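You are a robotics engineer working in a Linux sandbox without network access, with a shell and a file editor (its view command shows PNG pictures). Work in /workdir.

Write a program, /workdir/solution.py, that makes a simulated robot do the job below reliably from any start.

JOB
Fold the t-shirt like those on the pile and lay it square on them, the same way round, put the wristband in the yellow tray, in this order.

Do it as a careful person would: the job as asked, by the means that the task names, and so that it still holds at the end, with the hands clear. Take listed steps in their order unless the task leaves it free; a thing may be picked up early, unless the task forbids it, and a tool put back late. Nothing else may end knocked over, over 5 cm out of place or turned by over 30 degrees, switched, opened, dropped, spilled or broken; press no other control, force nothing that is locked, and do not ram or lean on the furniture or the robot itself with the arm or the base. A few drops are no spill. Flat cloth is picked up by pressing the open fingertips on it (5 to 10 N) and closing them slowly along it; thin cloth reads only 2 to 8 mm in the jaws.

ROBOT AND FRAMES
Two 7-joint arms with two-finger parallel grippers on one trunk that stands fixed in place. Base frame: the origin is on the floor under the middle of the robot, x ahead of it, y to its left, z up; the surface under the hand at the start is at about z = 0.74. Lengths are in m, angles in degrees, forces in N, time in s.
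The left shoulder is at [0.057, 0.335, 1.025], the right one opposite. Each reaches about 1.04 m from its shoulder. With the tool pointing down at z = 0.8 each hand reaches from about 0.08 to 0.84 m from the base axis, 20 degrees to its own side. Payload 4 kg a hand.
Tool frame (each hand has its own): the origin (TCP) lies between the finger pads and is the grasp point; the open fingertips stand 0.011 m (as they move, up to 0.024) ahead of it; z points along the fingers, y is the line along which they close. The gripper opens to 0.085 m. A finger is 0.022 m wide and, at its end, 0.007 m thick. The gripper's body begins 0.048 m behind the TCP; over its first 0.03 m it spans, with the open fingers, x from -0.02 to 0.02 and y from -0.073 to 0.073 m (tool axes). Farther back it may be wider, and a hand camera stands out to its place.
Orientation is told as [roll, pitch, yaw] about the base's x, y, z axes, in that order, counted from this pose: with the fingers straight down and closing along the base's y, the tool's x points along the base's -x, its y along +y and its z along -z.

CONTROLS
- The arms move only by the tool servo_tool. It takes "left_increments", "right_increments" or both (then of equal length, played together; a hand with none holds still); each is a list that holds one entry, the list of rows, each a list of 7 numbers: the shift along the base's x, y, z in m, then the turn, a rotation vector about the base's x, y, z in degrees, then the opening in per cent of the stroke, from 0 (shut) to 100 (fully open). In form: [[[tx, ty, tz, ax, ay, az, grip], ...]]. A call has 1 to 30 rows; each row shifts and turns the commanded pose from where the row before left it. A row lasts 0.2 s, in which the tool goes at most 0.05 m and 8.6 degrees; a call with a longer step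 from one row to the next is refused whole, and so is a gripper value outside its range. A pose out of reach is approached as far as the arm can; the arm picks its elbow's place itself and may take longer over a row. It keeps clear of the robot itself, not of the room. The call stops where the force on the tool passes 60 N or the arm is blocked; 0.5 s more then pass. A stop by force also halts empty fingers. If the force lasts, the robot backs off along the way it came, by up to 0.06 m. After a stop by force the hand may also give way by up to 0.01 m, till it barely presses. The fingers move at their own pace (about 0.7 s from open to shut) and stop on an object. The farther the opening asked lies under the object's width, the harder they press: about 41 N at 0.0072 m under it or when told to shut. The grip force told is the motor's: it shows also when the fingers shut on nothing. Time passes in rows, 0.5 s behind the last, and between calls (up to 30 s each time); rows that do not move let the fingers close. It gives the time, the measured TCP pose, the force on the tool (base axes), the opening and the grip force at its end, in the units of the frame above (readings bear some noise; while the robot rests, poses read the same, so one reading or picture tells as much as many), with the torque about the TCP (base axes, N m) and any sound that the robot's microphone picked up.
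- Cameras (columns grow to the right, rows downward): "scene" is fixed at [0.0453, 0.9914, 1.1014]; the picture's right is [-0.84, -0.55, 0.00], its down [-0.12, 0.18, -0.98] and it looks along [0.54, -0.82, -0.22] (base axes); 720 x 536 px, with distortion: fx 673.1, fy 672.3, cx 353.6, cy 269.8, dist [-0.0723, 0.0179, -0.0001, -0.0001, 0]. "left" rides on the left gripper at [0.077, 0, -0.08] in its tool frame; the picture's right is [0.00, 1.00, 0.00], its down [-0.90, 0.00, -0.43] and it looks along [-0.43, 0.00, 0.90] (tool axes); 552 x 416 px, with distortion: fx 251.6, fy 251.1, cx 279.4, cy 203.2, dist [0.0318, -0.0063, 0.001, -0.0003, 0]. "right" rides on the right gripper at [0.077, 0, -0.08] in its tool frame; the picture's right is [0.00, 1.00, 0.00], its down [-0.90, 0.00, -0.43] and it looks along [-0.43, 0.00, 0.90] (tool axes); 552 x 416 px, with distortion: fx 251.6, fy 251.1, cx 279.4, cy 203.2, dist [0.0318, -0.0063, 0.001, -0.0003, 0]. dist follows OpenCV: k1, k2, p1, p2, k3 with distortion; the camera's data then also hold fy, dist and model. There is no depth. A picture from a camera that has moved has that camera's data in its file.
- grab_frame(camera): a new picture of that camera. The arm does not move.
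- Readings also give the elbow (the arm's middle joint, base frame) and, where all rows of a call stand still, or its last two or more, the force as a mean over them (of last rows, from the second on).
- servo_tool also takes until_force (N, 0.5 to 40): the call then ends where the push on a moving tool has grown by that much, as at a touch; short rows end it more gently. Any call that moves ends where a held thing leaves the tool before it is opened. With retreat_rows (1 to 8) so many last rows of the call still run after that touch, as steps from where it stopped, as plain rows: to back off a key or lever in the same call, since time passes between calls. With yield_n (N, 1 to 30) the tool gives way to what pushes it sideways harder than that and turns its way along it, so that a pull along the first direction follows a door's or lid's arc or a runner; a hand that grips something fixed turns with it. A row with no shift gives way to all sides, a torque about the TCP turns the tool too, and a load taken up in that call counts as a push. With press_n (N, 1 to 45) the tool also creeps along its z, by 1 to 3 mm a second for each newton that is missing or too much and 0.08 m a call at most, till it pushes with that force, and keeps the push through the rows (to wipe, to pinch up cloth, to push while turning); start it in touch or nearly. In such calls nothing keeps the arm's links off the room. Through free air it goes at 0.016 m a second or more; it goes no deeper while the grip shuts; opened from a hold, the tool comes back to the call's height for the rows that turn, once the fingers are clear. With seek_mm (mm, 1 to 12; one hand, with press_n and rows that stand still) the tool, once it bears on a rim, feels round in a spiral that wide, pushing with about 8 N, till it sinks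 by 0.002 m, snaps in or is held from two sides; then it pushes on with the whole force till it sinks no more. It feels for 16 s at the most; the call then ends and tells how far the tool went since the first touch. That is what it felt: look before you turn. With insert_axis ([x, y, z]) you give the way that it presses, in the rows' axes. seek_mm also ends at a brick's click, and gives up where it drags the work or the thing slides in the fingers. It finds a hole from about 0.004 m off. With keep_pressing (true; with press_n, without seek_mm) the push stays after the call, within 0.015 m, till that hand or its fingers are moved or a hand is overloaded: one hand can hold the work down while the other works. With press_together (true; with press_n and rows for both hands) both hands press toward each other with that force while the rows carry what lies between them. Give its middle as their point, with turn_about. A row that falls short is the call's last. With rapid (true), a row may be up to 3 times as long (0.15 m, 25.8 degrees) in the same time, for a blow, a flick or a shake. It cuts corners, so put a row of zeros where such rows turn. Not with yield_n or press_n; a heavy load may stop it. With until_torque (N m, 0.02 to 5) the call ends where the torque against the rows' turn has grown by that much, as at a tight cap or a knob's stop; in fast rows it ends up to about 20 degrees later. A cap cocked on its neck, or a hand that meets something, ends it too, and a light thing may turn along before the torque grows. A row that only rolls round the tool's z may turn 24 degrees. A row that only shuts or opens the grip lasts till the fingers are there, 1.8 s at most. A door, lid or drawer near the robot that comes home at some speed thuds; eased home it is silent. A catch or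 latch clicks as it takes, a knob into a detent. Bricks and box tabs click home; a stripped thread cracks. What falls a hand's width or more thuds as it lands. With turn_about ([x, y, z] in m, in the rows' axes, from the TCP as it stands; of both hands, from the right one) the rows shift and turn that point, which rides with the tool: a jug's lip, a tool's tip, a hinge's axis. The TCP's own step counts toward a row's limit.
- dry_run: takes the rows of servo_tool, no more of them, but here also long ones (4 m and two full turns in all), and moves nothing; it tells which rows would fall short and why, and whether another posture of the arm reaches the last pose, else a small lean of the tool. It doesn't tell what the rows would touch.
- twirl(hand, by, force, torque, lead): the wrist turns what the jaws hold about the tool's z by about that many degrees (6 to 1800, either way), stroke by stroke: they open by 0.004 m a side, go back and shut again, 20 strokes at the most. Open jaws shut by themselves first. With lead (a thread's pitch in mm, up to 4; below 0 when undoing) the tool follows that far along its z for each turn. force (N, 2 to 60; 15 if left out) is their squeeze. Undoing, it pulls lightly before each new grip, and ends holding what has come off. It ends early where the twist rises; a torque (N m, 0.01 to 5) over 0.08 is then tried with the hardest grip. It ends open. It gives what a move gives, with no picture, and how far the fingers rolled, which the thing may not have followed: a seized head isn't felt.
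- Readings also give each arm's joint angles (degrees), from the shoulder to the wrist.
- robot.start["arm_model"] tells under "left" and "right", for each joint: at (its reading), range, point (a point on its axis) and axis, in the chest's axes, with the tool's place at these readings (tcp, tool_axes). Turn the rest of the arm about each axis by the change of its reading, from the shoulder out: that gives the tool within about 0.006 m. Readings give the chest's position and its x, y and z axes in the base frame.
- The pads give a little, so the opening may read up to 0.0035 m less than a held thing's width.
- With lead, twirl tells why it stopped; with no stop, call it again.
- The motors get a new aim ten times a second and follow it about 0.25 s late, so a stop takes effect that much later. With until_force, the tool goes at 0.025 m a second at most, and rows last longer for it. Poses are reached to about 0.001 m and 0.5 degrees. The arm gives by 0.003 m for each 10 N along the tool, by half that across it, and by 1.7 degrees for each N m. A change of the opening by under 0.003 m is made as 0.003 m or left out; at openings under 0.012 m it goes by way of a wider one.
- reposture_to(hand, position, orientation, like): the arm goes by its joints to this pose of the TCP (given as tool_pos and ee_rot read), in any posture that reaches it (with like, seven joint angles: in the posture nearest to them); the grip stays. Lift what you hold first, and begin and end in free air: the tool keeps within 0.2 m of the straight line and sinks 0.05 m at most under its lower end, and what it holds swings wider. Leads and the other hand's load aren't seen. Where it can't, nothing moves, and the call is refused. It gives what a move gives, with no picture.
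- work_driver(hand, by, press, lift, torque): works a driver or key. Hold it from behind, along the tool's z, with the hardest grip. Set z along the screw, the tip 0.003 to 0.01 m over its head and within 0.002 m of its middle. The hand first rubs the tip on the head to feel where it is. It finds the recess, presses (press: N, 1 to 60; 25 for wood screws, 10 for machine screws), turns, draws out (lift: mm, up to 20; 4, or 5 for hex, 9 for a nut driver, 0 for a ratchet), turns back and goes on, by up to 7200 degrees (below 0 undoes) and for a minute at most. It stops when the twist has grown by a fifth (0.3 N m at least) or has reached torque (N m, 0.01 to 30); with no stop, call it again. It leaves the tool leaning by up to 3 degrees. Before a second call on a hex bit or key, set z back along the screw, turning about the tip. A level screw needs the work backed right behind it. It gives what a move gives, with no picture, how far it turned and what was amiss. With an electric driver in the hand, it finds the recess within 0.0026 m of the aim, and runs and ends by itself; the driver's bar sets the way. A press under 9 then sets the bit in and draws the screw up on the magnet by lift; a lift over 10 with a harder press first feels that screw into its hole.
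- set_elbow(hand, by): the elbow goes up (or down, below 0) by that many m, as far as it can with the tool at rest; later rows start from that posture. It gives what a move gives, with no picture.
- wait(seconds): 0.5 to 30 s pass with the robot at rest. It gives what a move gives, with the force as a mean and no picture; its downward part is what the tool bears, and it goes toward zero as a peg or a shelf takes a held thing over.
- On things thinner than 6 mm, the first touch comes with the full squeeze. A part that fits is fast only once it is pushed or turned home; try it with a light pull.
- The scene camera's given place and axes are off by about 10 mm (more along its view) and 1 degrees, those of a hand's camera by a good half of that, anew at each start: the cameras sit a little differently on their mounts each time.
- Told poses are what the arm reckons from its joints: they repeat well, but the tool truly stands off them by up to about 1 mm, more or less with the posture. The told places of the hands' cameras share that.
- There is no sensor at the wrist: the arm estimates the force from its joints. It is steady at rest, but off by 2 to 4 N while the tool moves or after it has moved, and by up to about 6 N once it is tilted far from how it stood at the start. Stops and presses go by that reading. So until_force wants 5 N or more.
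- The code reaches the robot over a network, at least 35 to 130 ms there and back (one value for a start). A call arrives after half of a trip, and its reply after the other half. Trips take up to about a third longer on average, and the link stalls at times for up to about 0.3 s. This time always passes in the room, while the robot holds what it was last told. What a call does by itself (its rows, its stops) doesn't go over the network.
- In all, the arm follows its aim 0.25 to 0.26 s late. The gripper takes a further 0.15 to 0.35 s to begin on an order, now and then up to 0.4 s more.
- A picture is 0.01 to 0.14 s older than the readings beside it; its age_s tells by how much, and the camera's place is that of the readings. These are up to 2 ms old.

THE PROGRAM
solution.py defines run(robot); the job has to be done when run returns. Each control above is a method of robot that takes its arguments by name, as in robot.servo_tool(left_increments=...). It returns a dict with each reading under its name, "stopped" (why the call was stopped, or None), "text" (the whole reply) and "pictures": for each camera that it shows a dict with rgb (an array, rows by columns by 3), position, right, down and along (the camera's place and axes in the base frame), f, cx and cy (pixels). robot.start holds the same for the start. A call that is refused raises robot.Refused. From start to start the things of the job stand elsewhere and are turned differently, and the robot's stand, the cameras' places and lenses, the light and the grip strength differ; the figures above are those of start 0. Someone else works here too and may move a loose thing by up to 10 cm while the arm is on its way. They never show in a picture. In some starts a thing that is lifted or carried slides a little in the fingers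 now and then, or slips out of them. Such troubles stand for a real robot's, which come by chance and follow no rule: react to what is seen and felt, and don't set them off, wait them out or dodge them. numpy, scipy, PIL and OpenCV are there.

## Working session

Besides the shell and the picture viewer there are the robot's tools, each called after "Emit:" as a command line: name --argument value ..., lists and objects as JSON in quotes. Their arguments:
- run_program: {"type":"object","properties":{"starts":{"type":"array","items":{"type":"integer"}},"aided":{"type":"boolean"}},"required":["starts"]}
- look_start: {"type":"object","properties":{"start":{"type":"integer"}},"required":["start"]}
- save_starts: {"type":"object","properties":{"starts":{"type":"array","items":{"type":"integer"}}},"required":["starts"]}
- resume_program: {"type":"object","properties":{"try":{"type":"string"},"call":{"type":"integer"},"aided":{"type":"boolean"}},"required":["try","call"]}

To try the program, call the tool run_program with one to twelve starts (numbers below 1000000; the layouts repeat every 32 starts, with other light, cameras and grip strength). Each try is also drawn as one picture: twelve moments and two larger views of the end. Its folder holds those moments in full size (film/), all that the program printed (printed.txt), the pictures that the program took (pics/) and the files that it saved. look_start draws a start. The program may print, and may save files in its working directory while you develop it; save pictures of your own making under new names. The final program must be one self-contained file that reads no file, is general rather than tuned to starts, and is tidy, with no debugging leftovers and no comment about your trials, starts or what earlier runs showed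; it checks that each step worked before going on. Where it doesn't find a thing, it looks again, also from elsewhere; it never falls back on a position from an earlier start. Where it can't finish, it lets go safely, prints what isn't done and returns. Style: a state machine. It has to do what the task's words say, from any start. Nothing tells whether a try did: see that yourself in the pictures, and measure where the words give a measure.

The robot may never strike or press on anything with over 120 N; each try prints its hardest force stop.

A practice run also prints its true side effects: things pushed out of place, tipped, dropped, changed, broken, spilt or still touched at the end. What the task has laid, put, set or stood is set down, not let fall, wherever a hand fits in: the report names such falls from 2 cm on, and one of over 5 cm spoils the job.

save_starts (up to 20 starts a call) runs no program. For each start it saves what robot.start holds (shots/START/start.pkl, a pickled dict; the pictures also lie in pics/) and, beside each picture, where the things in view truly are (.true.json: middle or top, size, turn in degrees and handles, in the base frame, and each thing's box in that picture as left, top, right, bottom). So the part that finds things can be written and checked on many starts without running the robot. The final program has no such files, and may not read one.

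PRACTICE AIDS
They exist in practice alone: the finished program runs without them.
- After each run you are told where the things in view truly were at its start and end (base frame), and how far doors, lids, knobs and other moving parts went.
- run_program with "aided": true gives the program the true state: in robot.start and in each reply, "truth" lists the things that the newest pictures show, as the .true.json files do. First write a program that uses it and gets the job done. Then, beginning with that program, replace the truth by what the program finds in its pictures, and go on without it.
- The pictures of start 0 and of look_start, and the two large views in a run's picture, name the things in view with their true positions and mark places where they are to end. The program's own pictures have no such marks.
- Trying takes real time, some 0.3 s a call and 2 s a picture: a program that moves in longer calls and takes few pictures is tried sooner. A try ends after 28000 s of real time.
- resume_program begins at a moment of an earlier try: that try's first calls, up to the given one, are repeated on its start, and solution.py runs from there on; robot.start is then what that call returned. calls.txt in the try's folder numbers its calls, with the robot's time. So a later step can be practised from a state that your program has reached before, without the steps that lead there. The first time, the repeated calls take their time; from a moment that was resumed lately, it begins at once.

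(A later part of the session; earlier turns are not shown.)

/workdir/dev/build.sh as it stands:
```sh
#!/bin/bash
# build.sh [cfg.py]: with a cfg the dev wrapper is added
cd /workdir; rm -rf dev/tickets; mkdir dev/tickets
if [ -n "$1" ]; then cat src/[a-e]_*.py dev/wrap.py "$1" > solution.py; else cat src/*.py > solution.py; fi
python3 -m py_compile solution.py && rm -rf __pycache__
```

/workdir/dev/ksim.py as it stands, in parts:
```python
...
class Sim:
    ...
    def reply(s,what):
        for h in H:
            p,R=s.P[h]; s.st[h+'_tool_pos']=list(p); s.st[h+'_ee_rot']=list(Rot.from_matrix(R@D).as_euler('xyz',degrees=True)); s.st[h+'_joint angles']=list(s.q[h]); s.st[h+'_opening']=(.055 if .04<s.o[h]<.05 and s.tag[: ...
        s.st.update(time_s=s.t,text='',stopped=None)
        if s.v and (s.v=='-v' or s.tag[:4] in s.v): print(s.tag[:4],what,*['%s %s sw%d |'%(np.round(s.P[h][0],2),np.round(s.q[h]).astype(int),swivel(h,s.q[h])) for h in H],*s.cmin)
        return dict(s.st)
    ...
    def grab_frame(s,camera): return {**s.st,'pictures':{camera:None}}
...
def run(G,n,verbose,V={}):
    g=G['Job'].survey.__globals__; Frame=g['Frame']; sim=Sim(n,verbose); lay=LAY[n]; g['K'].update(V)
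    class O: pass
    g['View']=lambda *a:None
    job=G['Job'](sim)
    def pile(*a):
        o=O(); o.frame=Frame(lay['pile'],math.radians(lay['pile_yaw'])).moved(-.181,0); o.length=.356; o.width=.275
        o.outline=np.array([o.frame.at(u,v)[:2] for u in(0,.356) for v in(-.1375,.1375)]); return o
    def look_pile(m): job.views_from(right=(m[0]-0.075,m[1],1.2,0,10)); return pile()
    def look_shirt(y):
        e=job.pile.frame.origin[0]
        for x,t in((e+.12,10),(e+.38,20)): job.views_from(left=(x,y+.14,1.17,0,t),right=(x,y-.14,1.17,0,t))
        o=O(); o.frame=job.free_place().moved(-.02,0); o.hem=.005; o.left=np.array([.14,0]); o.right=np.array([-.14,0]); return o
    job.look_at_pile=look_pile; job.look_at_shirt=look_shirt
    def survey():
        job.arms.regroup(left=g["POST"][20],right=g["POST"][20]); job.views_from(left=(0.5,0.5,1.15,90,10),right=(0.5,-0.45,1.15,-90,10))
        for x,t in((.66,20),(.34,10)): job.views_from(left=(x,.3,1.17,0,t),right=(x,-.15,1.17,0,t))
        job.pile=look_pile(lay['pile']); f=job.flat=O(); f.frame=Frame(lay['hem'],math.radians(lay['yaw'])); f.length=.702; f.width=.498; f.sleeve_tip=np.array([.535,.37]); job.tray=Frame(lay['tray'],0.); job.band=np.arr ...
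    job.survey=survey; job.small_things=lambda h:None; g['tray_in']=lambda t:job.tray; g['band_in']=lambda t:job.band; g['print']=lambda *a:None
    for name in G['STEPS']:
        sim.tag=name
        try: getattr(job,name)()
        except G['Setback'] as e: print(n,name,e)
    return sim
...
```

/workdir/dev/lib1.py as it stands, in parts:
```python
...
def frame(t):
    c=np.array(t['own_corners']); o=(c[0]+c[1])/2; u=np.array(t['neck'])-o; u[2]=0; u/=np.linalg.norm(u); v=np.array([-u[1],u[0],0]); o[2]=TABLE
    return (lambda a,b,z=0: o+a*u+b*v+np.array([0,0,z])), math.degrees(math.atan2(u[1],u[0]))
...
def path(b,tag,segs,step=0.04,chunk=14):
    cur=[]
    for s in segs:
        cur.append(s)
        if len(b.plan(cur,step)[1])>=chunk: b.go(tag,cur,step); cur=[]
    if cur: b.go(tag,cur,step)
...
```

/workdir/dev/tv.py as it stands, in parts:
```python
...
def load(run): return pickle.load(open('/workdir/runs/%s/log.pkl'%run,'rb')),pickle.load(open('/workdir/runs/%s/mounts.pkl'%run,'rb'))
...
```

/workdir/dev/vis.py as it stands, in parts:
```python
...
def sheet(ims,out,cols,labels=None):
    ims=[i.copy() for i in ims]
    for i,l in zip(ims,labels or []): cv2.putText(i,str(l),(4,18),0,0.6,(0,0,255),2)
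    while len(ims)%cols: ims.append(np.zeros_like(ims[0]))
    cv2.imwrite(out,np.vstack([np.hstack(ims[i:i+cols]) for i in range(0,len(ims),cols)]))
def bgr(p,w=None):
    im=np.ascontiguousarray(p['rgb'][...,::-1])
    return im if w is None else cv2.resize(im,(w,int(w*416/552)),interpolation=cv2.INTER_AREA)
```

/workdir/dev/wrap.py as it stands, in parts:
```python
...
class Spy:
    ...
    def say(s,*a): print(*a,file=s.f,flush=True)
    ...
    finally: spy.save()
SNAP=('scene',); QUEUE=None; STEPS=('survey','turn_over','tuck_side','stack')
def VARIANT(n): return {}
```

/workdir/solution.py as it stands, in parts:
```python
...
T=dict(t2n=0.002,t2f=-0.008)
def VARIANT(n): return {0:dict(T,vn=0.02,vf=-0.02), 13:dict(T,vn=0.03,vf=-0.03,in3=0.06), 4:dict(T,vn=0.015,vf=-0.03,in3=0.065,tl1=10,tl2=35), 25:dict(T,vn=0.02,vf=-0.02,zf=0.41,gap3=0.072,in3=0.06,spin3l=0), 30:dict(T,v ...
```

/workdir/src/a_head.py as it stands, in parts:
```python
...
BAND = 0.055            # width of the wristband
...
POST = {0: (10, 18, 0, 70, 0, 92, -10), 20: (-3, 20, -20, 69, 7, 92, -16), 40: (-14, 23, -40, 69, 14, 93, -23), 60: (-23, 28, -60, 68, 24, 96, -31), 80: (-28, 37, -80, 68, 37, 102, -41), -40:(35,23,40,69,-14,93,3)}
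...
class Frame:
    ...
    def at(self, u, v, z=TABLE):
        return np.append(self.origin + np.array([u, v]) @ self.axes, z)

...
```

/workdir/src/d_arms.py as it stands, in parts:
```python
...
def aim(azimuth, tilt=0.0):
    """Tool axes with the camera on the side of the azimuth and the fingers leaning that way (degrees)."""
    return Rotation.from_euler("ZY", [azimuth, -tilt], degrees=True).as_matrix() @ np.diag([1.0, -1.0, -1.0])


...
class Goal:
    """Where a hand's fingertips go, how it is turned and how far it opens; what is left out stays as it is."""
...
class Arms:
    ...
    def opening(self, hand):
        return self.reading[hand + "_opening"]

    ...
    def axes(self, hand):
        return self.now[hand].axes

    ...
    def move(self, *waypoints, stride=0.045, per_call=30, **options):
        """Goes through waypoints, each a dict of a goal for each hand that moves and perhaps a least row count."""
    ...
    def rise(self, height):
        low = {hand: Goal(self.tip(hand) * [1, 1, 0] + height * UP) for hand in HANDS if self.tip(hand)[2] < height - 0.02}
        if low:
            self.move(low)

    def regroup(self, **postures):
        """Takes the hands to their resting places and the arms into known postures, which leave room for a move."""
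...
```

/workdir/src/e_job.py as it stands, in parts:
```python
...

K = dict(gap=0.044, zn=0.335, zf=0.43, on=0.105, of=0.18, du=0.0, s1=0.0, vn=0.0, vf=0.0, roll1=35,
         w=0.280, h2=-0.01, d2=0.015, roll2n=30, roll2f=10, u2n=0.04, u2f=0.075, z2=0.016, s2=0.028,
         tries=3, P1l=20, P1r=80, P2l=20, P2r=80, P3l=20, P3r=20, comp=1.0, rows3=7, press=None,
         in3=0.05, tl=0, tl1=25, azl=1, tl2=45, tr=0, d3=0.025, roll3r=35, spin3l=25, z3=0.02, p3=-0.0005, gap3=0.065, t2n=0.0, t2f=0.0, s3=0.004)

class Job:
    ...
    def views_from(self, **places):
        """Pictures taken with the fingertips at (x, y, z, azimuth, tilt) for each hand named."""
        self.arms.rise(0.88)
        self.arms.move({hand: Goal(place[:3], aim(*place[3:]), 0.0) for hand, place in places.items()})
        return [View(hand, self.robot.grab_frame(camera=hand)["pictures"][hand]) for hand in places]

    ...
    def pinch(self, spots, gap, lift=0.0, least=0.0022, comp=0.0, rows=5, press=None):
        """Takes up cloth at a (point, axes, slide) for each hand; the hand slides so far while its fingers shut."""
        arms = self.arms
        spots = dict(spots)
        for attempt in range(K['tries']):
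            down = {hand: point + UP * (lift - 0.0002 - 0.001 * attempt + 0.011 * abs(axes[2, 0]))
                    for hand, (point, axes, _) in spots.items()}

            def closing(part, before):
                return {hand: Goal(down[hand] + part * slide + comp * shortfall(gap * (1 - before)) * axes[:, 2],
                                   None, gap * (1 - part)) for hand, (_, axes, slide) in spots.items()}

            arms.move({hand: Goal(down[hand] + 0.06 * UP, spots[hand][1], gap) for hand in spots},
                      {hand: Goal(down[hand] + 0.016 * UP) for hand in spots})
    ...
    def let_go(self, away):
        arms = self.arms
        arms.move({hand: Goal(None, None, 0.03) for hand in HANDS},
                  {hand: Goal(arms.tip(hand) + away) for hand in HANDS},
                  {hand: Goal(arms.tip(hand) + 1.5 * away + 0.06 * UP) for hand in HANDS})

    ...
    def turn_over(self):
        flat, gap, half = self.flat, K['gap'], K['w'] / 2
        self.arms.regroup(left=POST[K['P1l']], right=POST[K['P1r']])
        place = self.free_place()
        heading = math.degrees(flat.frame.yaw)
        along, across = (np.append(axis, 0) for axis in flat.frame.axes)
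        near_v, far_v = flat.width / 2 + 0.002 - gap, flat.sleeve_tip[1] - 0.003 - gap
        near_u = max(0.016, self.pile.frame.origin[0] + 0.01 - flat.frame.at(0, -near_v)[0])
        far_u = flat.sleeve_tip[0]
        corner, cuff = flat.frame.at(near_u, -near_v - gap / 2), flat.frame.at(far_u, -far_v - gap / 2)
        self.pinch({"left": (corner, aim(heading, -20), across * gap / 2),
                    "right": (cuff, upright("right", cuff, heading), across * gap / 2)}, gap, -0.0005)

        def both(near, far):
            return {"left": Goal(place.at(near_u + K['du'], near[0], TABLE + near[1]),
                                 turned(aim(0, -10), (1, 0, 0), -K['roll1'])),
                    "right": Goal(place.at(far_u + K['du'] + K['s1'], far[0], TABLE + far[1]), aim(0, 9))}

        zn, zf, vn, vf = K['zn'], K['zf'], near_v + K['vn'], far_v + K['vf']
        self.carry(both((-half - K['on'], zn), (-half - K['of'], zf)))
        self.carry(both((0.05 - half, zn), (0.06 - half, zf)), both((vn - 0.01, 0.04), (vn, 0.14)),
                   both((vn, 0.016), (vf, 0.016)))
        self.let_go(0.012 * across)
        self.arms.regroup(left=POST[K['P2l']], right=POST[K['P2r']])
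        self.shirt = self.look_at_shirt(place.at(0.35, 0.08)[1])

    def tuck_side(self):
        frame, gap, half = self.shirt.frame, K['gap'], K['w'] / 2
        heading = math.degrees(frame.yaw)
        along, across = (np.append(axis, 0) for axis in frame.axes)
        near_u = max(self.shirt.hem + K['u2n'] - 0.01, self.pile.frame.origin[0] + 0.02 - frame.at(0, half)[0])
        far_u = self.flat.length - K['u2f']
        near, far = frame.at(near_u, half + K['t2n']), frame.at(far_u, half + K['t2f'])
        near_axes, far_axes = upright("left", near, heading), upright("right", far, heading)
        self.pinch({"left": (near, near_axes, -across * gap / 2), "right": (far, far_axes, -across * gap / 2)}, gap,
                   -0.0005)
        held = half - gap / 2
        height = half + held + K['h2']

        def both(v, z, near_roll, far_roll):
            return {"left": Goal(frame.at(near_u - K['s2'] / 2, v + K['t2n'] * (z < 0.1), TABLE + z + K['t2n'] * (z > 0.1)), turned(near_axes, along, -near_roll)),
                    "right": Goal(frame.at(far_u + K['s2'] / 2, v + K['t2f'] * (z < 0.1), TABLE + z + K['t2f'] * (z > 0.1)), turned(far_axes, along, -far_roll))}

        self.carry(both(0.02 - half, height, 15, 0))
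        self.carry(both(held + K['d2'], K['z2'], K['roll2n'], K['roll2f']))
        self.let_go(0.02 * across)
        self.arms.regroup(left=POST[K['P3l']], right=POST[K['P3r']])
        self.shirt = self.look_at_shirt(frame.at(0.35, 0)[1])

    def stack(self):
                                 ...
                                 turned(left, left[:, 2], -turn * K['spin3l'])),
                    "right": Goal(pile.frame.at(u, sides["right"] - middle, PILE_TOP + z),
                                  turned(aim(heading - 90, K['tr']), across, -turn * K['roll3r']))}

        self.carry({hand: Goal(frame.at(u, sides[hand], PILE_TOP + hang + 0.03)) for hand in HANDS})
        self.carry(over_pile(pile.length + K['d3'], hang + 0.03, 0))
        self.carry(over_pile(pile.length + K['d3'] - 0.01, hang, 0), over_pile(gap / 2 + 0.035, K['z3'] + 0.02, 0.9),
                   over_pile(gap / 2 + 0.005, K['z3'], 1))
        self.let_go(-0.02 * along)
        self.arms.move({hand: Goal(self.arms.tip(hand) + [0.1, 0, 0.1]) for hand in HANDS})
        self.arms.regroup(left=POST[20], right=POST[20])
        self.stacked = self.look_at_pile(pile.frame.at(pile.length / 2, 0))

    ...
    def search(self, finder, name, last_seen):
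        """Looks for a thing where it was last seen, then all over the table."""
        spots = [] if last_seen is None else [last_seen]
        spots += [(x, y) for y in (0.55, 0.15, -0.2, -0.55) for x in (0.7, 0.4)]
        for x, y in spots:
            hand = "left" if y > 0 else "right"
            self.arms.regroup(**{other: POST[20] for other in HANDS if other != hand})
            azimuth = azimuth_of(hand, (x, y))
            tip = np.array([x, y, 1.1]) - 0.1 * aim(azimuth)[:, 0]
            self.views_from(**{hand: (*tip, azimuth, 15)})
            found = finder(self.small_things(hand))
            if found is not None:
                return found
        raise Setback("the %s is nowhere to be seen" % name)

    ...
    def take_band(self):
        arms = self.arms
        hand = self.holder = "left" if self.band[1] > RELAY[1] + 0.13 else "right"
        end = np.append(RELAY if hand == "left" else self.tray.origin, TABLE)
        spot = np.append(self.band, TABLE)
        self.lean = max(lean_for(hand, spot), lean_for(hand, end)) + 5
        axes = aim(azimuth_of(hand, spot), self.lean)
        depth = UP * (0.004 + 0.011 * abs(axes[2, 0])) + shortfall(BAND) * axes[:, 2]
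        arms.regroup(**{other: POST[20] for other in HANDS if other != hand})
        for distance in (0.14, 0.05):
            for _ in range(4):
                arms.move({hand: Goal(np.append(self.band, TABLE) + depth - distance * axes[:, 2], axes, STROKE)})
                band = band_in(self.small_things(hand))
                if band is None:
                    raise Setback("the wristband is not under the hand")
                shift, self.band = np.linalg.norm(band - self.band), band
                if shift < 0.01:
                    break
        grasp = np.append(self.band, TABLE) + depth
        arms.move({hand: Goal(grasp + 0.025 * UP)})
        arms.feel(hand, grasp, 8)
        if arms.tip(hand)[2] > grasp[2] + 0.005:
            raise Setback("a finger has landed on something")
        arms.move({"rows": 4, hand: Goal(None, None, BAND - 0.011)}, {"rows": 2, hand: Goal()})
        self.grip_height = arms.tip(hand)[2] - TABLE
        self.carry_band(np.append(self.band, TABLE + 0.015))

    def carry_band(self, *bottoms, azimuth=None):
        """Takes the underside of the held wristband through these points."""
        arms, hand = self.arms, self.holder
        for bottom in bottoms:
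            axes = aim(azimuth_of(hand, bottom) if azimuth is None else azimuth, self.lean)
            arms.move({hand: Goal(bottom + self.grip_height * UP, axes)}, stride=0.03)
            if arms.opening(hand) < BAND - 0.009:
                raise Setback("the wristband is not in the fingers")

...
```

View /workdir/view/a.png

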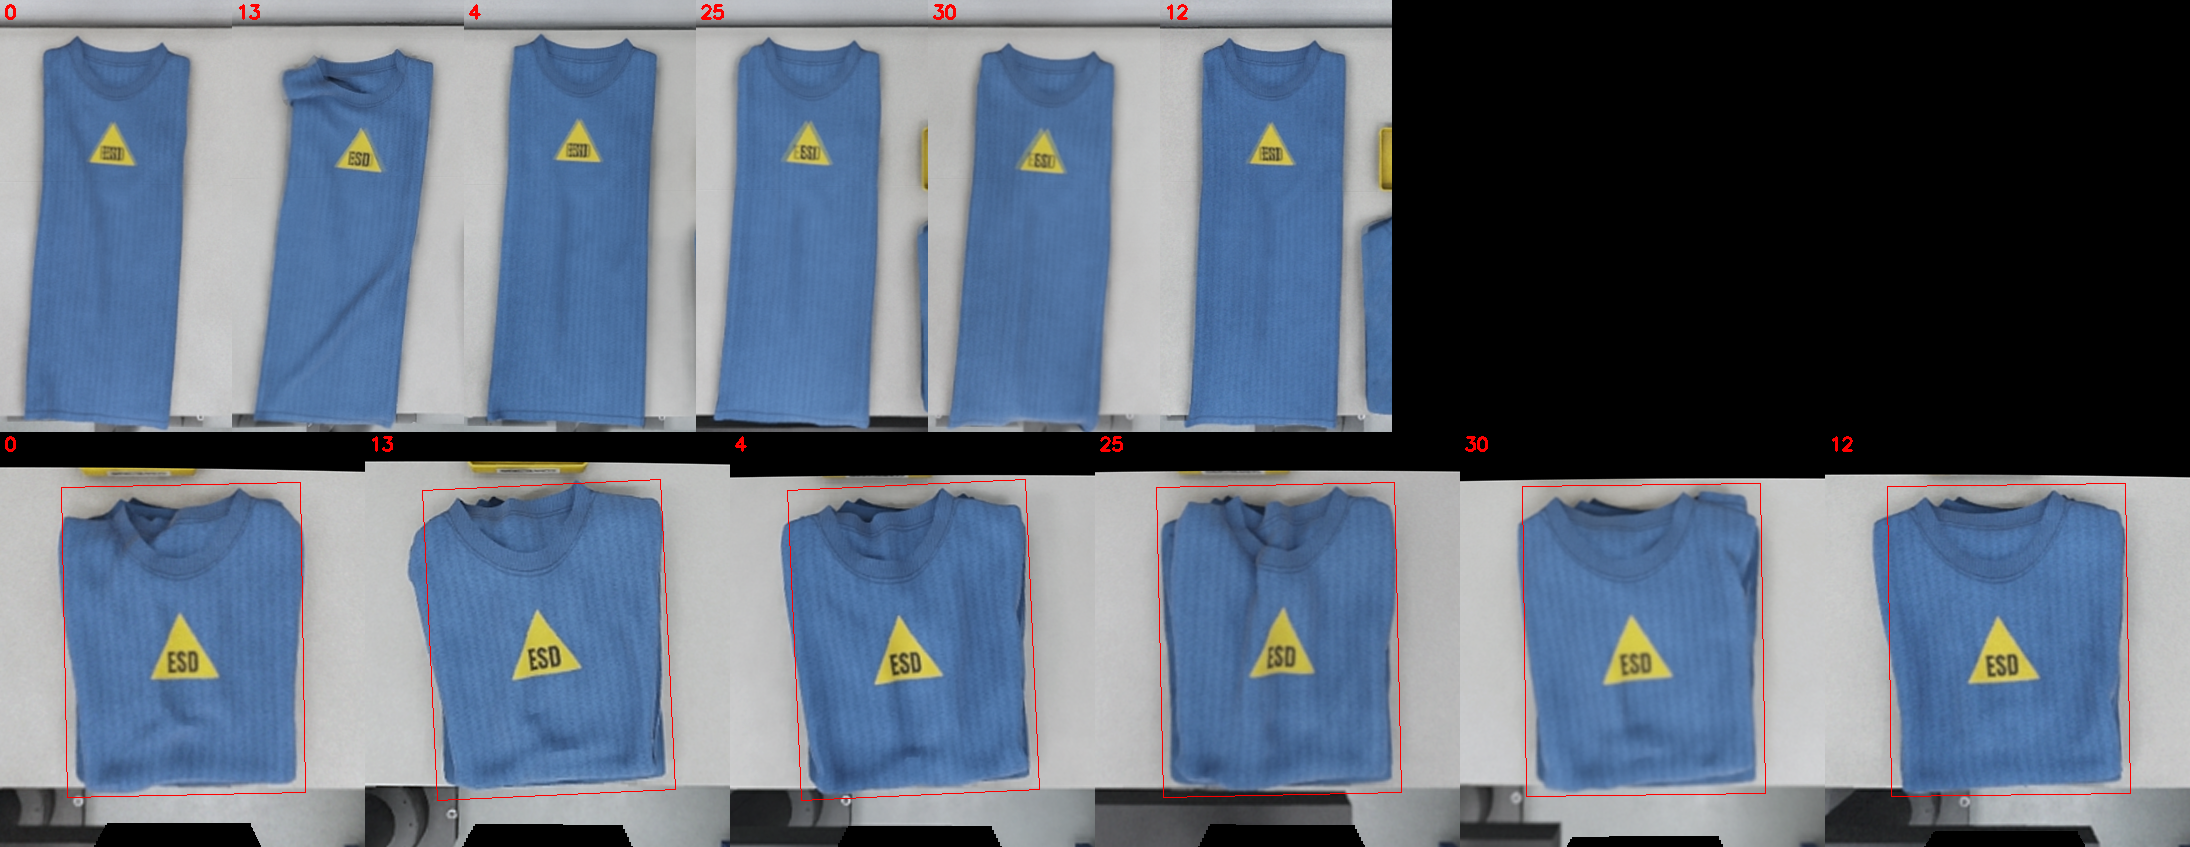

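```bash
cd /workdir
python3 - <<'E'
import pickle,cv2,numpy as np,sys,glob
sys.path.insert(0,'dev')
for s in (0,30,12):
    L=pickle.load(open('runs/016_start%d/log.pkl'%s,'rb'))
    print(s,[(i,h[0],r[h+'_opening'],r[h+'_finger_force']) for i,(t,r) in enumerate(L) for h in('left','right') if t=='band_steps' and 0.04<r.get(h+'_opening',0)<0.08][::2])
ims=[]
for s in (0,13,4,25,30,12):
    f=cv2.imread('runs/016_start%d/film.png'%s); ims.append(f[600:,50:590])
cv2.imwrite('view/a.png',np.vstack([np.hstack(ims[:3]),np.hstack(ims[3:])]))
E
grep -A2 "tuck_side n=\(8\|9\|10\) " runs/016_start13/trace.txt | cut -c1-120 | head -12
```

```text
0 [(82, 'l', 0.0462, 8.2), (84, 'l', 0.0462, 8.0), (86, 'l', 0.0707, 0.0), (96, 'r', 0.0455, 5.2)]
30 [(81, 'l', 0.0468, 10.7), (83, 'l', 0.0464, 8.8), (85, 'l', 0.0708, 0.0), (95, 'r', 0.046, 4.6), (97, 'r', 0.046, 4.9), (100, 'r', 0.046, 5.1)]
12 [(82, 'l', 0.0464, 4.4), (84, 'l', 0.0464, 4.1), (86, 'l', 0.0713, 0.1), (96, 'r', 0.0475, 6.8), (98, 'r', 0.0475, 6.7), (101, 'r', 0.0475, 7.4)]
#35/40 tuck_side n=8 t=77.1 wall=368  
     l [0.316, 0.0151, 0.7663] F [-0.2, 3.4, 2.0] o 0.0049 [ 38  40 -18 114  24  30 -69]
     r [0.8798, -0.0352, 0.7675] F [-0.1, 0.8, 1.7] o 0.0024 [ 16  79 -40  42  86  45 -72]
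#36/42 tuck_side n=9 t=79.6 wall=418  
     l [0.2852, -0.2177, 1.0131] F [0.3, 2.0, -3.1] o 0.0032 [ 47  34 -31  71  12  65 -71]
     r [0.8773, -0.2651, 0.9987] F [1.1, -0.9, -3.3] o 0.0024 [-13  58 -55  56  73  51 -46]
#37/44 tuck_side n=9 t=82.3 wall=470  
     l [0.303, 0.0432, 0.7771] F [-0.5, 2.6, -1.5] o 0.0032 [  0  45 -38 136  17  -6 -39]
     r [0.8933, -0.0194, 0.7724] F [-3.1, -0.7, -0.2] o 0.0024 [ 21  83 -38  32  87  49 -64]
```

View /workdir/view/a.png

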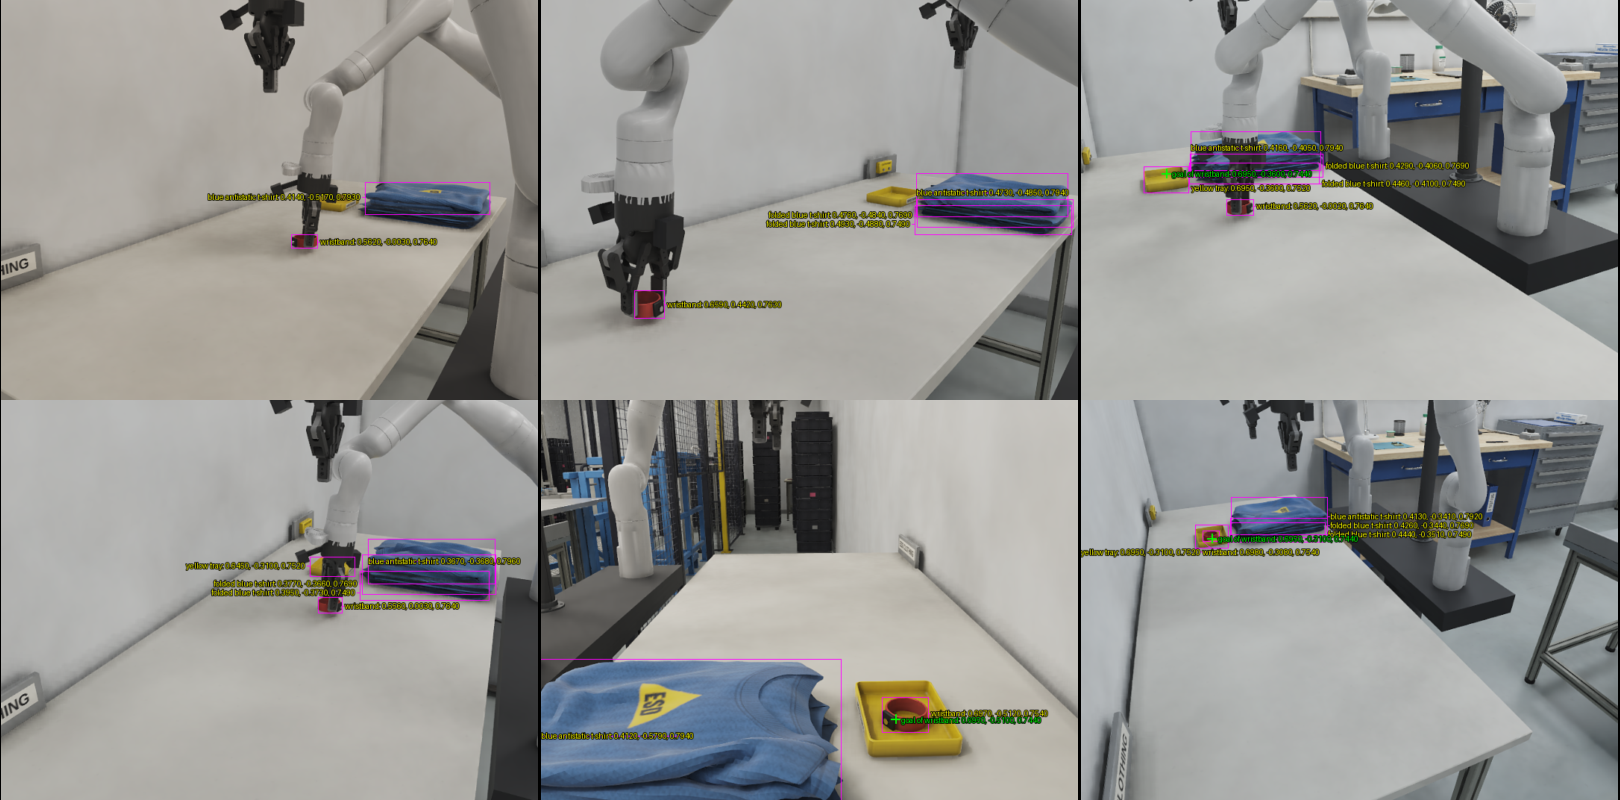

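```bash
cd /workdir && python3 - <<'E'
import pickle,cv2,numpy as np,sys
sys.path.insert(0,'dev')
from vis import sheet,bgr
L=pickle.load(open('runs/016_start30/log.pkl','rb'))
ims=[bgr(p,400) for t,r in L if t=='band_steps' for c,p in r.get('pictures',{}).items()]
sheet(ims,'view/a.png',4,[str(i) for i in range(len(ims))])
E
for s in 0 13 4 25 30 12; do grep -A2 -E "(turn_over|tuck_side) n=8 " runs/016_start$s/trace.txt | grep -E "o 0.00[2-9]" | awk '$4+0<0.772{printf "%s x%s z%s F%s o%s | ",$1,substr($2,2,4),$4,$8,$10}'; echo; done
```

```text
l x0.26 z0.7677] F4.8] o0.0041 | r x0.76 z0.7673] F3.9] o0.0041 | l x0.26 z0.7665] F8.2] o0.0022 | r x0.82 z0.7688] F2.3] o0.0033 | 
l x0.31 z0.7676] F2.3] o0.0035 | r x0.81 z0.7676] F1.5] o0.0038 | l x0.31 z0.7663] F2.0] o0.0049 | r x0.87 z0.7675] F1.7] o0.0024 | 
l x0.26 z0.7683] F5.7] o0.0038 | r x0.70 z0.7666] F6.4] o0.0046 | l x0.26 z0.7666] F8.8] o0.0035 | r x0.82 z0.7683] F5.4] o0.0046 | 
l x0.21 z0.7671] F5.1] o0.0032 | r x0.71 z0.7664] F4.3] o0.0044 | l x0.21 z0.7668] F7.7] o0.0053 | r x0.77 z0.7679] F1.1] o0.0061 | 
l x0.26 z0.7681] F2.7] o0.0036 | r x0.76 z0.7674] F2.5] o0.004 | l x0.26 z0.7668] F2.2] o0.0044 | r x0.80 z0.7689] F3.8] o0.0044 | 
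l x0.26 z0.7681] F5.4] o0.0059 | r x0.76 z0.7663] F5.2] o0.004 | l x0.26 z0.7662] F7.3] o0.0043 | r x0.82 z0.7675] F5.2] o0.004 | 
```

View /workdir/view/a.png

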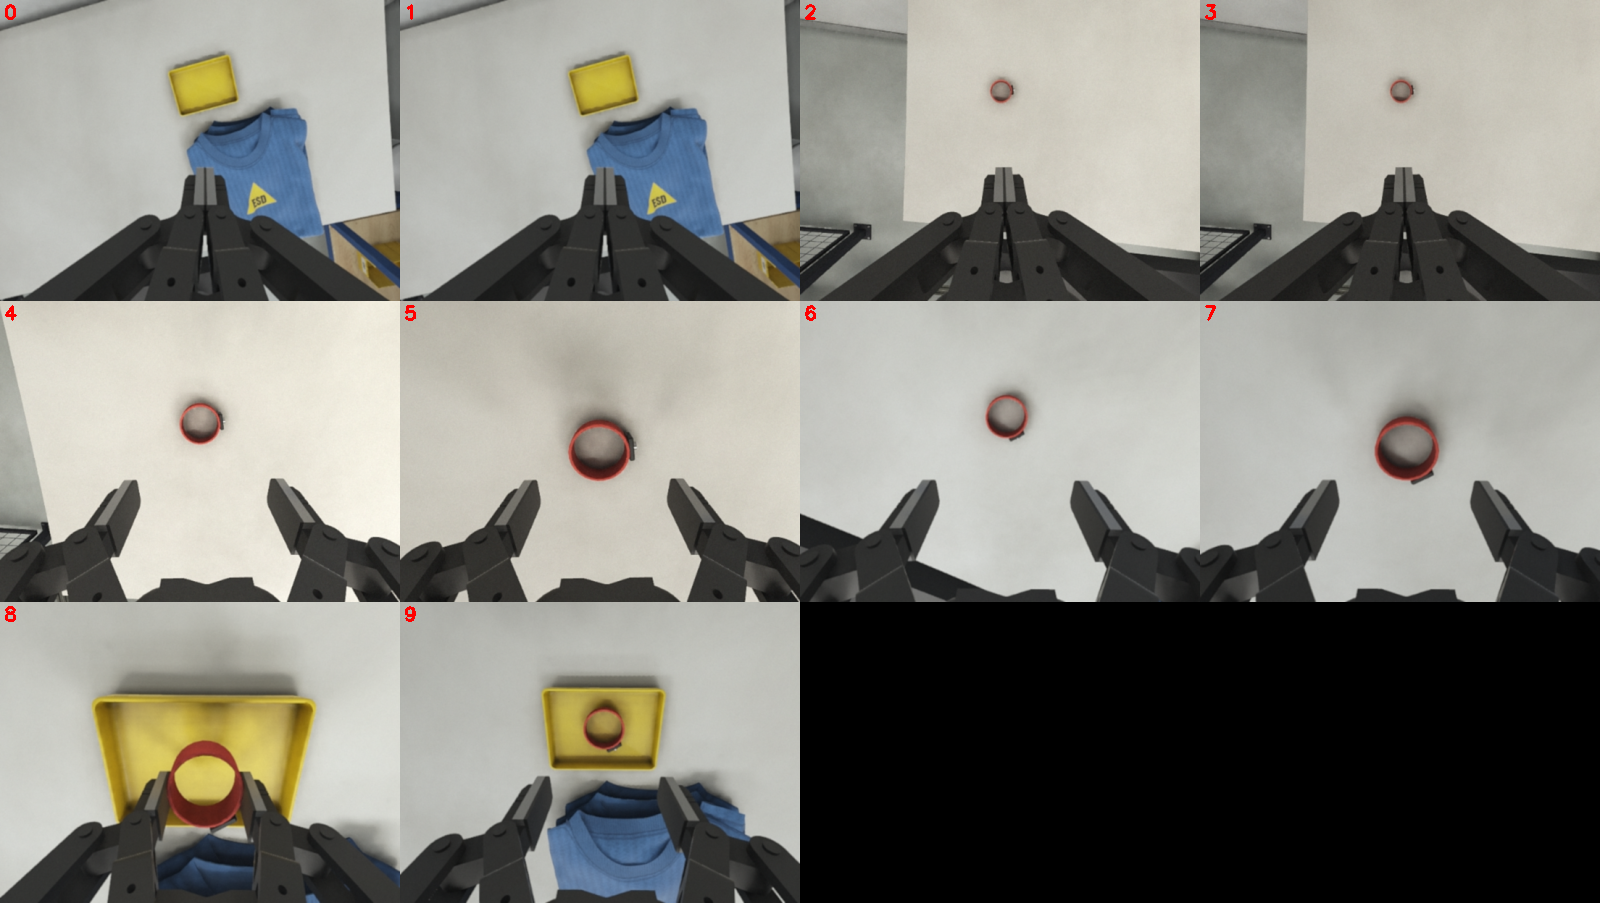

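```bash
cd /workdir && python3 - <<'E'
p='src/e_job.py'; s=open(p).read()
s=s.replace("0.001 * attempt + 0.011 * abs(axes[2, 0])","0.001 * attempt + 0.008 * abs(axes[2, 0])")
s=s.replace("across * gap / 2)}, gap, -0.0005)","across * gap / 2)}, gap, K['p1'], comp=1)")
s=s.replace("""gap,
                   -0.0005)""","""gap,
                   K['p2'], comp=1, rows=6)""")
s=s.replace("frame, gap, half = self.shirt.frame, K['gap'], K['w'] / 2","frame, gap, half = self.shirt.frame, K['gap2'], K['w'] / 2")
s=s.replace("gap3=0.065,","gap3=0.065, gap2=0.052, p1=-0.001, p2=-0.001, push=0.02,")
s=s.replace("self.let_go(-0.02 * along)","self.let_go(-K['push'] * along)")
s=s.replace("vn=0.0, vf=0.0","vn=0.018, vf=-0.008").replace("s3=0.004","s3=0.012").replace("in3=0.05,","in3=0.055,")
s=s.replace("if arms.opening(hand) < BAND - 0.009:","if arms.reading[hand + \"_finger_force\"] < 1.5:")
s=s.replace("BAND - 0.011)","BAND - 0.013)")
s=s.replace('''            self.views_from(**{hand: (*tip, azimuth, 15)})
''','''            self.arms.rise(0.88)
            self.arms.move({hand: Goal(tip, aim(azimuth, 15), 0.0)})
''')
open(p,'w').write(s)
p='dev/wrap.py'; s=open(p).read()
s=s.replace("SNAP=('scene',);",'''def scan(job,c,z,xs):
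    for i,dx in enumerate(xs):
        for dy in (-0.11,-0.04,0.03,0.11)[::1-2*(i%2)]:
            job.arms.move({'right':Goal((c[0]+dx,c[1]+dy,z),aim(0,10),0.0)}); r=job.robot.grab_frame(camera='right')
    for t in r.get('truth',[]):
        if 'own_corners' in t: job.robot.say(t); print('top_z',t['top_z'],'mean',t['centre'][2])
def scan_pile(job): scan(job,job.pile.frame.at(.18,0),1.03,(-0.15,0.02))
def scan_strip(job):
    job.arms.move({'left':Goal((0.5,0.35,1.1))}); scan(job,job.shirt.frame.at(.35,0),1.0,(-0.27,-0.04,0.17))
    job.arms.regroup(left=POST[20],right=POST[20])
SNAP=('scene',);''')
open(p,'w').write(s)
p='dev/ksim.py'; s=open(p).read()
s=s.replace("s.st[h+'_force']=[0,0,0]","s.st[h+'_force']=[0,0,0]; s.st[h+'_finger_force']=6")
s=s.replace("try: getattr(job,name)()","try: g[name](job) if name in g else getattr(job,name)()")
open(p,'w').write(s)
E
cat > dev/cfg.py <<'E'
STEPS=('survey','turn_over','tuck_side','scan_strip','stack','scan_pile','band_steps')
def VARIANT(n): return {0:{}, 13:dict(d3=0.05), 4:dict(d3=0.05,roll3r=55,spin3l=45,z3=0.022,s3=0.018), 8:dict(d3=0.04,h2=0.005,in3=0.045,w=0.285), 30:dict(d3=0.04,h2=-0.025,d2=0.03,in3=0.065,s3=0.018), 12:dict(d3=0.04,spin3l=0,roll3r=0,push=0.04,tl1=10,tl2=30,roll1=0)}[n%32]
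E
dev/build.sh dev/cfg.py; python3 dev/ksim.py 0 8 13 30 | cut -d'|' -f3-; python3 dev/ksim.py roll3r=55,spin3l=45 4 8 30 25| cut -d'|' -f5; python3 dev/ksim.py spin3l=0,roll3r=0,tl1=10,tl2=30,roll1=0 12| cut -d'|' -f2,5
```

```text
 tuck 0.11 c-w lim 8l4 j6 4 | scan 0.20 w-f lim 23r6 j6 61 | stac 0.02 c-w lim 6r6 j6 1 | scan 0.54 u-u lim 25l6 j6 64 | band 0.18 w-w lim 25l6 j6 41
 tuck 0.12 c-w lim 8l4 j6 10 | scan 0.18 w-f lim 22r6 j6 63 | stac 0.02 c-w lim 6r6 j6 -9 | scan 0.53 u-u lim 20r4 j6 64 | band 0.18 w-w lim 24r6 j6 35
 tuck 0.10 w-u lim 8l4 j6 -11 | scan 0.23 w-w lim 24r6 j6 57 | stac 0.02 c-w lim 8r6 j6 0 | scan 0.54 w-w lim 25l6 j6 64 | band 0.18 w-w lim 25l6 j6 41
 tuck 0.11 c-w lim 8l4 j6 5 | scan 0.19 w-f lim 23r6 j6 61 | stac 0.02 c-w lim 6r6 j6 10 | scan 0.55 u-u lim 24r6 j6 65 | band 0.18 w-w lim 25l6 j6 39
 stac 0.02 c-w lim 7r6 j6 -12 
 stac 0.02 c-w lim 6r6 j6 -9 
 stac 0.02 c-w lim 6r6 j6 10 
 stac 0.02 c-w lim 8l6 j6 -21 
 turn 0.04 w-u lim 9l4 j6 23 | stac 0.02 c-w lim 7l6 j6 10 
```

Emit:
run_program --starts '[0,13,4,8,30,12]' --aided true

```text
start 0: the program ran to its end; ended at 249 s after 162 calls; force stops 0; side effects: none; picture: runs/017_start0/film.png
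truly, at the start (base frame, m): blue antistatic t-shirt middle [0.6, 0.02, 0.742], its own corners (two of the hem, then the upper outer ends) [[0.233, -0.229, 0.742], [0.233, 0.269, 0.741], [0.783, 0.382, 0.742], [0.782, -0.342, 0.741]], the middle of its top edge [0.913, 0.02, 0.742], 100% lying open; wristband middle [0.669, 0.464, 0.75], turned -173.0 degrees; yellow tray top [0.695, -0.46, 0.744], turned -90.0 degrees; folded blue t-shirt middle [0.427, -0.516, 0.769], turned -89.0 degrees; yellow tray middle [0.695, -0.46, 0.752], turned -90.0 degrees
truly, at the end (base frame, m): blue antistatic t-shirt middle [0.394, -0.516, 0.795], its own corners (two of the hem, then the upper outer ends) [[0.536, -0.445, 0.794], [0.557, -0.568, 0.794], [0.481, -0.527, 0.784], [0.472, -0.555, 0.798]], the middle of its top edge [0.552, -0.489, 0.791], 25% lying open; wristband middle [0.702, -0.459, 0.754], turned 111.0 degrees
turn_over [ 0.206 -0.031] -1.3 hem 0.012 L [0.249 0.254] R [-0.117 -0.141]
tuck_side [ 0.211 -0.015] -0.9 hem 0.006 L [0.13  0.127] R [-0.128 -0.145]
top_z 0.767 mean 0.746
scan_strip
stack u [-0.03  0.  ] v [-0.007  0.019] emblem [-0.035  0.01 ]
top_z 0.827 mean 0.795
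scan_pile
band in tray [ 0.006 -0.001]
band_steps

start 13: the program ran to its end; ended at 242 s after 158 calls; force stops 0; side effects: none; picture: runs/017_start13/film.png
truly, at the start (base frame, m): blue antistatic t-shirt middle [0.675, 0.065, 0.742], its own corners (two of the hem, then the upper outer ends) [[0.297, -0.167, 0.742], [0.32, 0.33, 0.742], [0.873, 0.418, 0.742], [0.841, -0.304, 0.741]], the middle of its top edge [0.984, 0.052, 0.742], 100% lying open; wristband middle [0.66, 0.443, 0.75], turned -77.0 degrees; yellow tray top [0.745, -0.46, 0.744], turned -90.0 degrees; folded blue t-shirt middle [0.476, -0.484, 0.769], turned -87.0 degrees; folded blue t-shirt middle [0.493, -0.488, 0.749], turned -90.0 degrees; yellow tray middle [0.745, -0.46, 0.752], turned -90.0 degrees
truly, at the end (base frame, m): blue antistatic t-shirt middle [0.473, -0.48, 0.791], its own corners (two of the hem, then the upper outer ends) [[0.629, -0.401, 0.787], [0.662, -0.588, 0.778], [0.557, -0.495, 0.784], [0.557, -0.463, 0.802]], the middle of its top edge [0.635, -0.447, 0.786], 29% lying open; wristband middle [0.749, -0.461, 0.754], turned -154.0 degrees; folded blue t-shirt middle [0.476, -0.484, 0.769], turned -87.0 degrees; folded blue t-shirt middle [0.493, -0.488, 0.749], turned -90.0 degrees
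turn_over [ 0.264 -0.11 ] -2.1 hem 0.013 L [0.249 0.253] R [-0.139 -0.135]
tuck_side [ 0.27  -0.105] -0.7 hem -0.000 L [0.142 0.128] R [-0.139 -0.143]
top_z 0.765 mean 0.746
scan_strip
stack u [-0.003  0.011] v [-0.023  0.04 ] emblem [-0.007  0.01 ]
top_z 0.817 mean 0.791
scan_pile
band in tray [ 0.006 -0.004]
band_steps

start 4: the program ran to its end; ended at 253 s after 160 calls; force stops 0; side effects: none; picture: runs/017_start4/film.png
truly, at the start (base frame, m): blue antistatic t-shirt middle [0.56, 0.155, 0.741], its own corners (two of the hem, then the upper outer ends) [[0.213, -0.075, 0.697], [0.217, 0.414, 0.716], [0.756, 0.51, 0.741], [0.727, -0.214, 0.741]], the middle of its top edge [0.872, 0.143, 0.742], 100% lying open; wristband middle [0.468, 0.57, 0.75], turned -70.0 degrees; yellow tray top [0.695, -0.36, 0.744], turned -90.0 degrees; folded blue t-shirt middle [0.429, -0.406, 0.769], turned -87.0 degrees; folded blue t-shirt middle [0.446, -0.41, 0.749], turned -90.0 degrees
truly, at the end (base frame, m): blue antistatic t-shirt middle [0.424, -0.407, 0.793], its own corners (two of the hem, then the upper outer ends) [[0.547, -0.327, 0.789], [0.618, -0.511, 0.784], [0.513, -0.417, 0.791], [0.508, -0.392, 0.81]], the middle of its top edge [0.591, -0.384, 0.781], 29% lying open; wristband middle [0.697, -0.362, 0.754], turned -173.0 degrees; yellow tray top [0.695, -0.36, 0.744], turned -90.0 degrees; folded blue t-shirt middle [0.429, -0.406, 0.769], turned -87.0 degrees; folded blue t-shirt middle [0.446, -0.41, 0.749], turned -90.0 degrees; yellow tray middle [0.695, -0.36, 0.752], turned -90.0 degrees
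turn_over [ 0.213 -0.04 ] -0.7 hem 0.013 L [0.248 0.258] R [-0.141 -0.142]
tuck_side [ 0.223 -0.036] 0.5 hem 0.003 L [0.141 0.127] R [-0.136 -0.146]
top_z 0.771 mean 0.747
scan_strip
stack u [-0.012  0.015] v [-0.029  0.032] emblem [-0.007  0.003]
top_z 0.818 mean 0.793
scan_pile
band in tray [ 0.003 -0.004]
band_steps

start 8: the program ran to its end; ended at 147 s after 92 calls; force stops 0; side effects: esd shirt is still touched; picture: runs/017_start8/film.png
truly, at the start (base frame, m): blue antistatic t-shirt middle [0.55, 0.02, 0.742], its own corners (two of the hem, then the upper outer ends) [[0.183, -0.229, 0.742], [0.183, 0.269, 0.741], [0.733, 0.382, 0.742], [0.732, -0.342, 0.741]], the middle of its top edge [0.863, 0.02, 0.742], 100% lying open; wristband middle [0.589, 0.403, 0.75], turned 77.0 degrees; yellow tray top [0.645, -0.46, 0.744], turned -90.0 degrees; folded blue t-shirt middle [0.373, -0.467, 0.769], turned -89.0 degrees; yellow tray middle [0.645, -0.46, 0.752], turned -90.0 degrees; folded blue t-shirt middle [0.391, -0.474, 0.749], turned -92.0 degrees
truly, at the end (base frame, m): blue antistatic t-shirt middle [0.575, -0.383, 0.993], its own corners (two of the hem, then the upper outer ends) [[0.54, -0.326, 0.823], [0.563, -0.448, 0.799], [0.565, -0.416, 0.914], [0.605, -0.359, 0.919]], the middle of its top edge [0.617, -0.375, 0.837], 8% lying open; wristband middle [0.589, 0.403, 0.75], turned 77.0 degrees; yellow tray top [0.645, -0.46, 0.744], turned -90.0 degrees; yellow tray middle [0.645, -0.46, 0.752], turned -90.0 degrees; folded blue t-shirt middle [0.373, -0.467, 0.769], turned -89.0 degrees
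turn_over [ 0.155 -0.026] -1.6 hem 0.010 L [0.249 0.252] R [-0.135 -0.135]
tuck_side [ 0.16  -0.011] -2.1 hem 0.004 L [0.144 0.149] R [-0.146 -0.135]
top_z 0.768 mean 0.745
scan_strip
stack SETBACK a move ended early: out of reach

start 30: the program ran to its end; ended at 262 s after 160 calls; force stops 0; side effects: none; picture: runs/017_start30/film.png
truly, at the start (base frame, m): blue antistatic t-shirt middle [0.6, -0.03, 0.742], its own corners (two of the hem, then the upper outer ends) [[0.233, -0.279, 0.742], [0.233, 0.219, 0.741], [0.783, 0.332, 0.742], [0.782, -0.392, 0.741]], the middle of its top edge [0.913, -0.03, 0.742], 100% lying open; wristband middle [0.627, 0.408, 0.75], turned 15.0 degrees; yellow tray top [0.695, -0.51, 0.744], turned -90.0 degrees; folded blue t-shirt middle [0.423, -0.58, 0.769], turned -89.0 degrees; yellow tray middle [0.695, -0.51, 0.752], turned -90.0 degrees; folded blue t-shirt middle [0.441, -0.586, 0.749], turned -91.0 degrees
truly, at the end (base frame, m): blue antistatic t-shirt middle [0.416, -0.578, 0.792], its own corners (two of the hem, then the upper outer ends) [[0.561, -0.515, 0.799], [0.603, -0.643, 0.784], [0.498, -0.61, 0.784], [0.498, -0.561, 0.8]], the middle of its top edge [0.576, -0.557, 0.785], 28% lying open; wristband middle [0.697, -0.512, 0.754], turned -61.0 degrees; yellow tray top [0.695, -0.51, 0.744], turned -90.0 degrees
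turn_over [ 0.208 -0.03 ] -1.6 hem 0.011 L [0.247 0.254] R [-0.126 -0.132]
tuck_side [ 0.204 -0.005] -0.7 hem 0.014 L [0.138 0.129] R [-0.136 -0.146]
top_z 0.762 mean 0.745
scan_strip
stack u [-0.003  0.008] v [-0.014  0.029] emblem [-0.006  0.007]
top_z 0.818 mean 0.792
scan_pile
band in tray [ 0.004 -0.002]
band_steps

start 12: the program ran to its end; ended at 230 s after 157 calls; force stops 0; side effects: none; picture: runs/017_start12/film.png
truly, at the start (base frame, m): blue antistatic t-shirt middle [0.6, 0.17, 0.742], its own corners (two of the hem, then the upper outer ends) [[0.233, -0.079, 0.742], [0.233, 0.419, 0.741], [0.783, 0.532, 0.742], [0.782, -0.192, 0.741]], the middle of its top edge [0.913, 0.17, 0.742], 100% lying open; wristband middle [0.617, 0.714, 0.75], turned 97.0 degrees; yellow tray top [0.695, -0.31, 0.744], turned -90.0 degrees; folded blue t-shirt middle [0.426, -0.344, 0.769], turned -89.0 degrees; folded blue t-shirt middle [0.444, -0.351, 0.749], turned -92.0 degrees
truly, at the end (base frame, m): blue antistatic t-shirt middle [0.415, -0.344, 0.791], its own corners (two of the hem, then the upper outer ends) [[0.585, -0.283, 0.785], [0.593, -0.416, 0.783], [0.491, -0.376, 0.784], [0.503, -0.31, 0.805]], the middle of its top edge [0.58, -0.341, 0.789], 29% lying open; wristband middle [0.699, -0.309, 0.754], turned -1.0 degrees; yellow tray top [0.695, -0.31, 0.744], turned -90.0 degrees; folded blue t-shirt middle [0.426, -0.344, 0.769], turned -89.0 degrees; folded blue t-shirt middle [0.444, -0.351, 0.749], turned -92.0 degrees; yellow tray middle [0.695, -0.31, 0.752], turned -90.0 degrees
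turn_over [ 0.205 -0.022] -1.2 hem 0.013 L [0.249 0.251] R [-0.138 -0.14 ]
tuck_side [ 0.214 -0.015] -0.8 hem 0.005 L [0.143 0.137] R [-0.141 -0.143]
top_z 0.762 mean 0.746
scan_strip
stack u [-0.008  0.006] v [-0.019  0.028] emblem [-0.013 -0.002]
top_z 0.812 mean 0.791
scan_pile
band in tray [0.005 0.002]
band_steps
```

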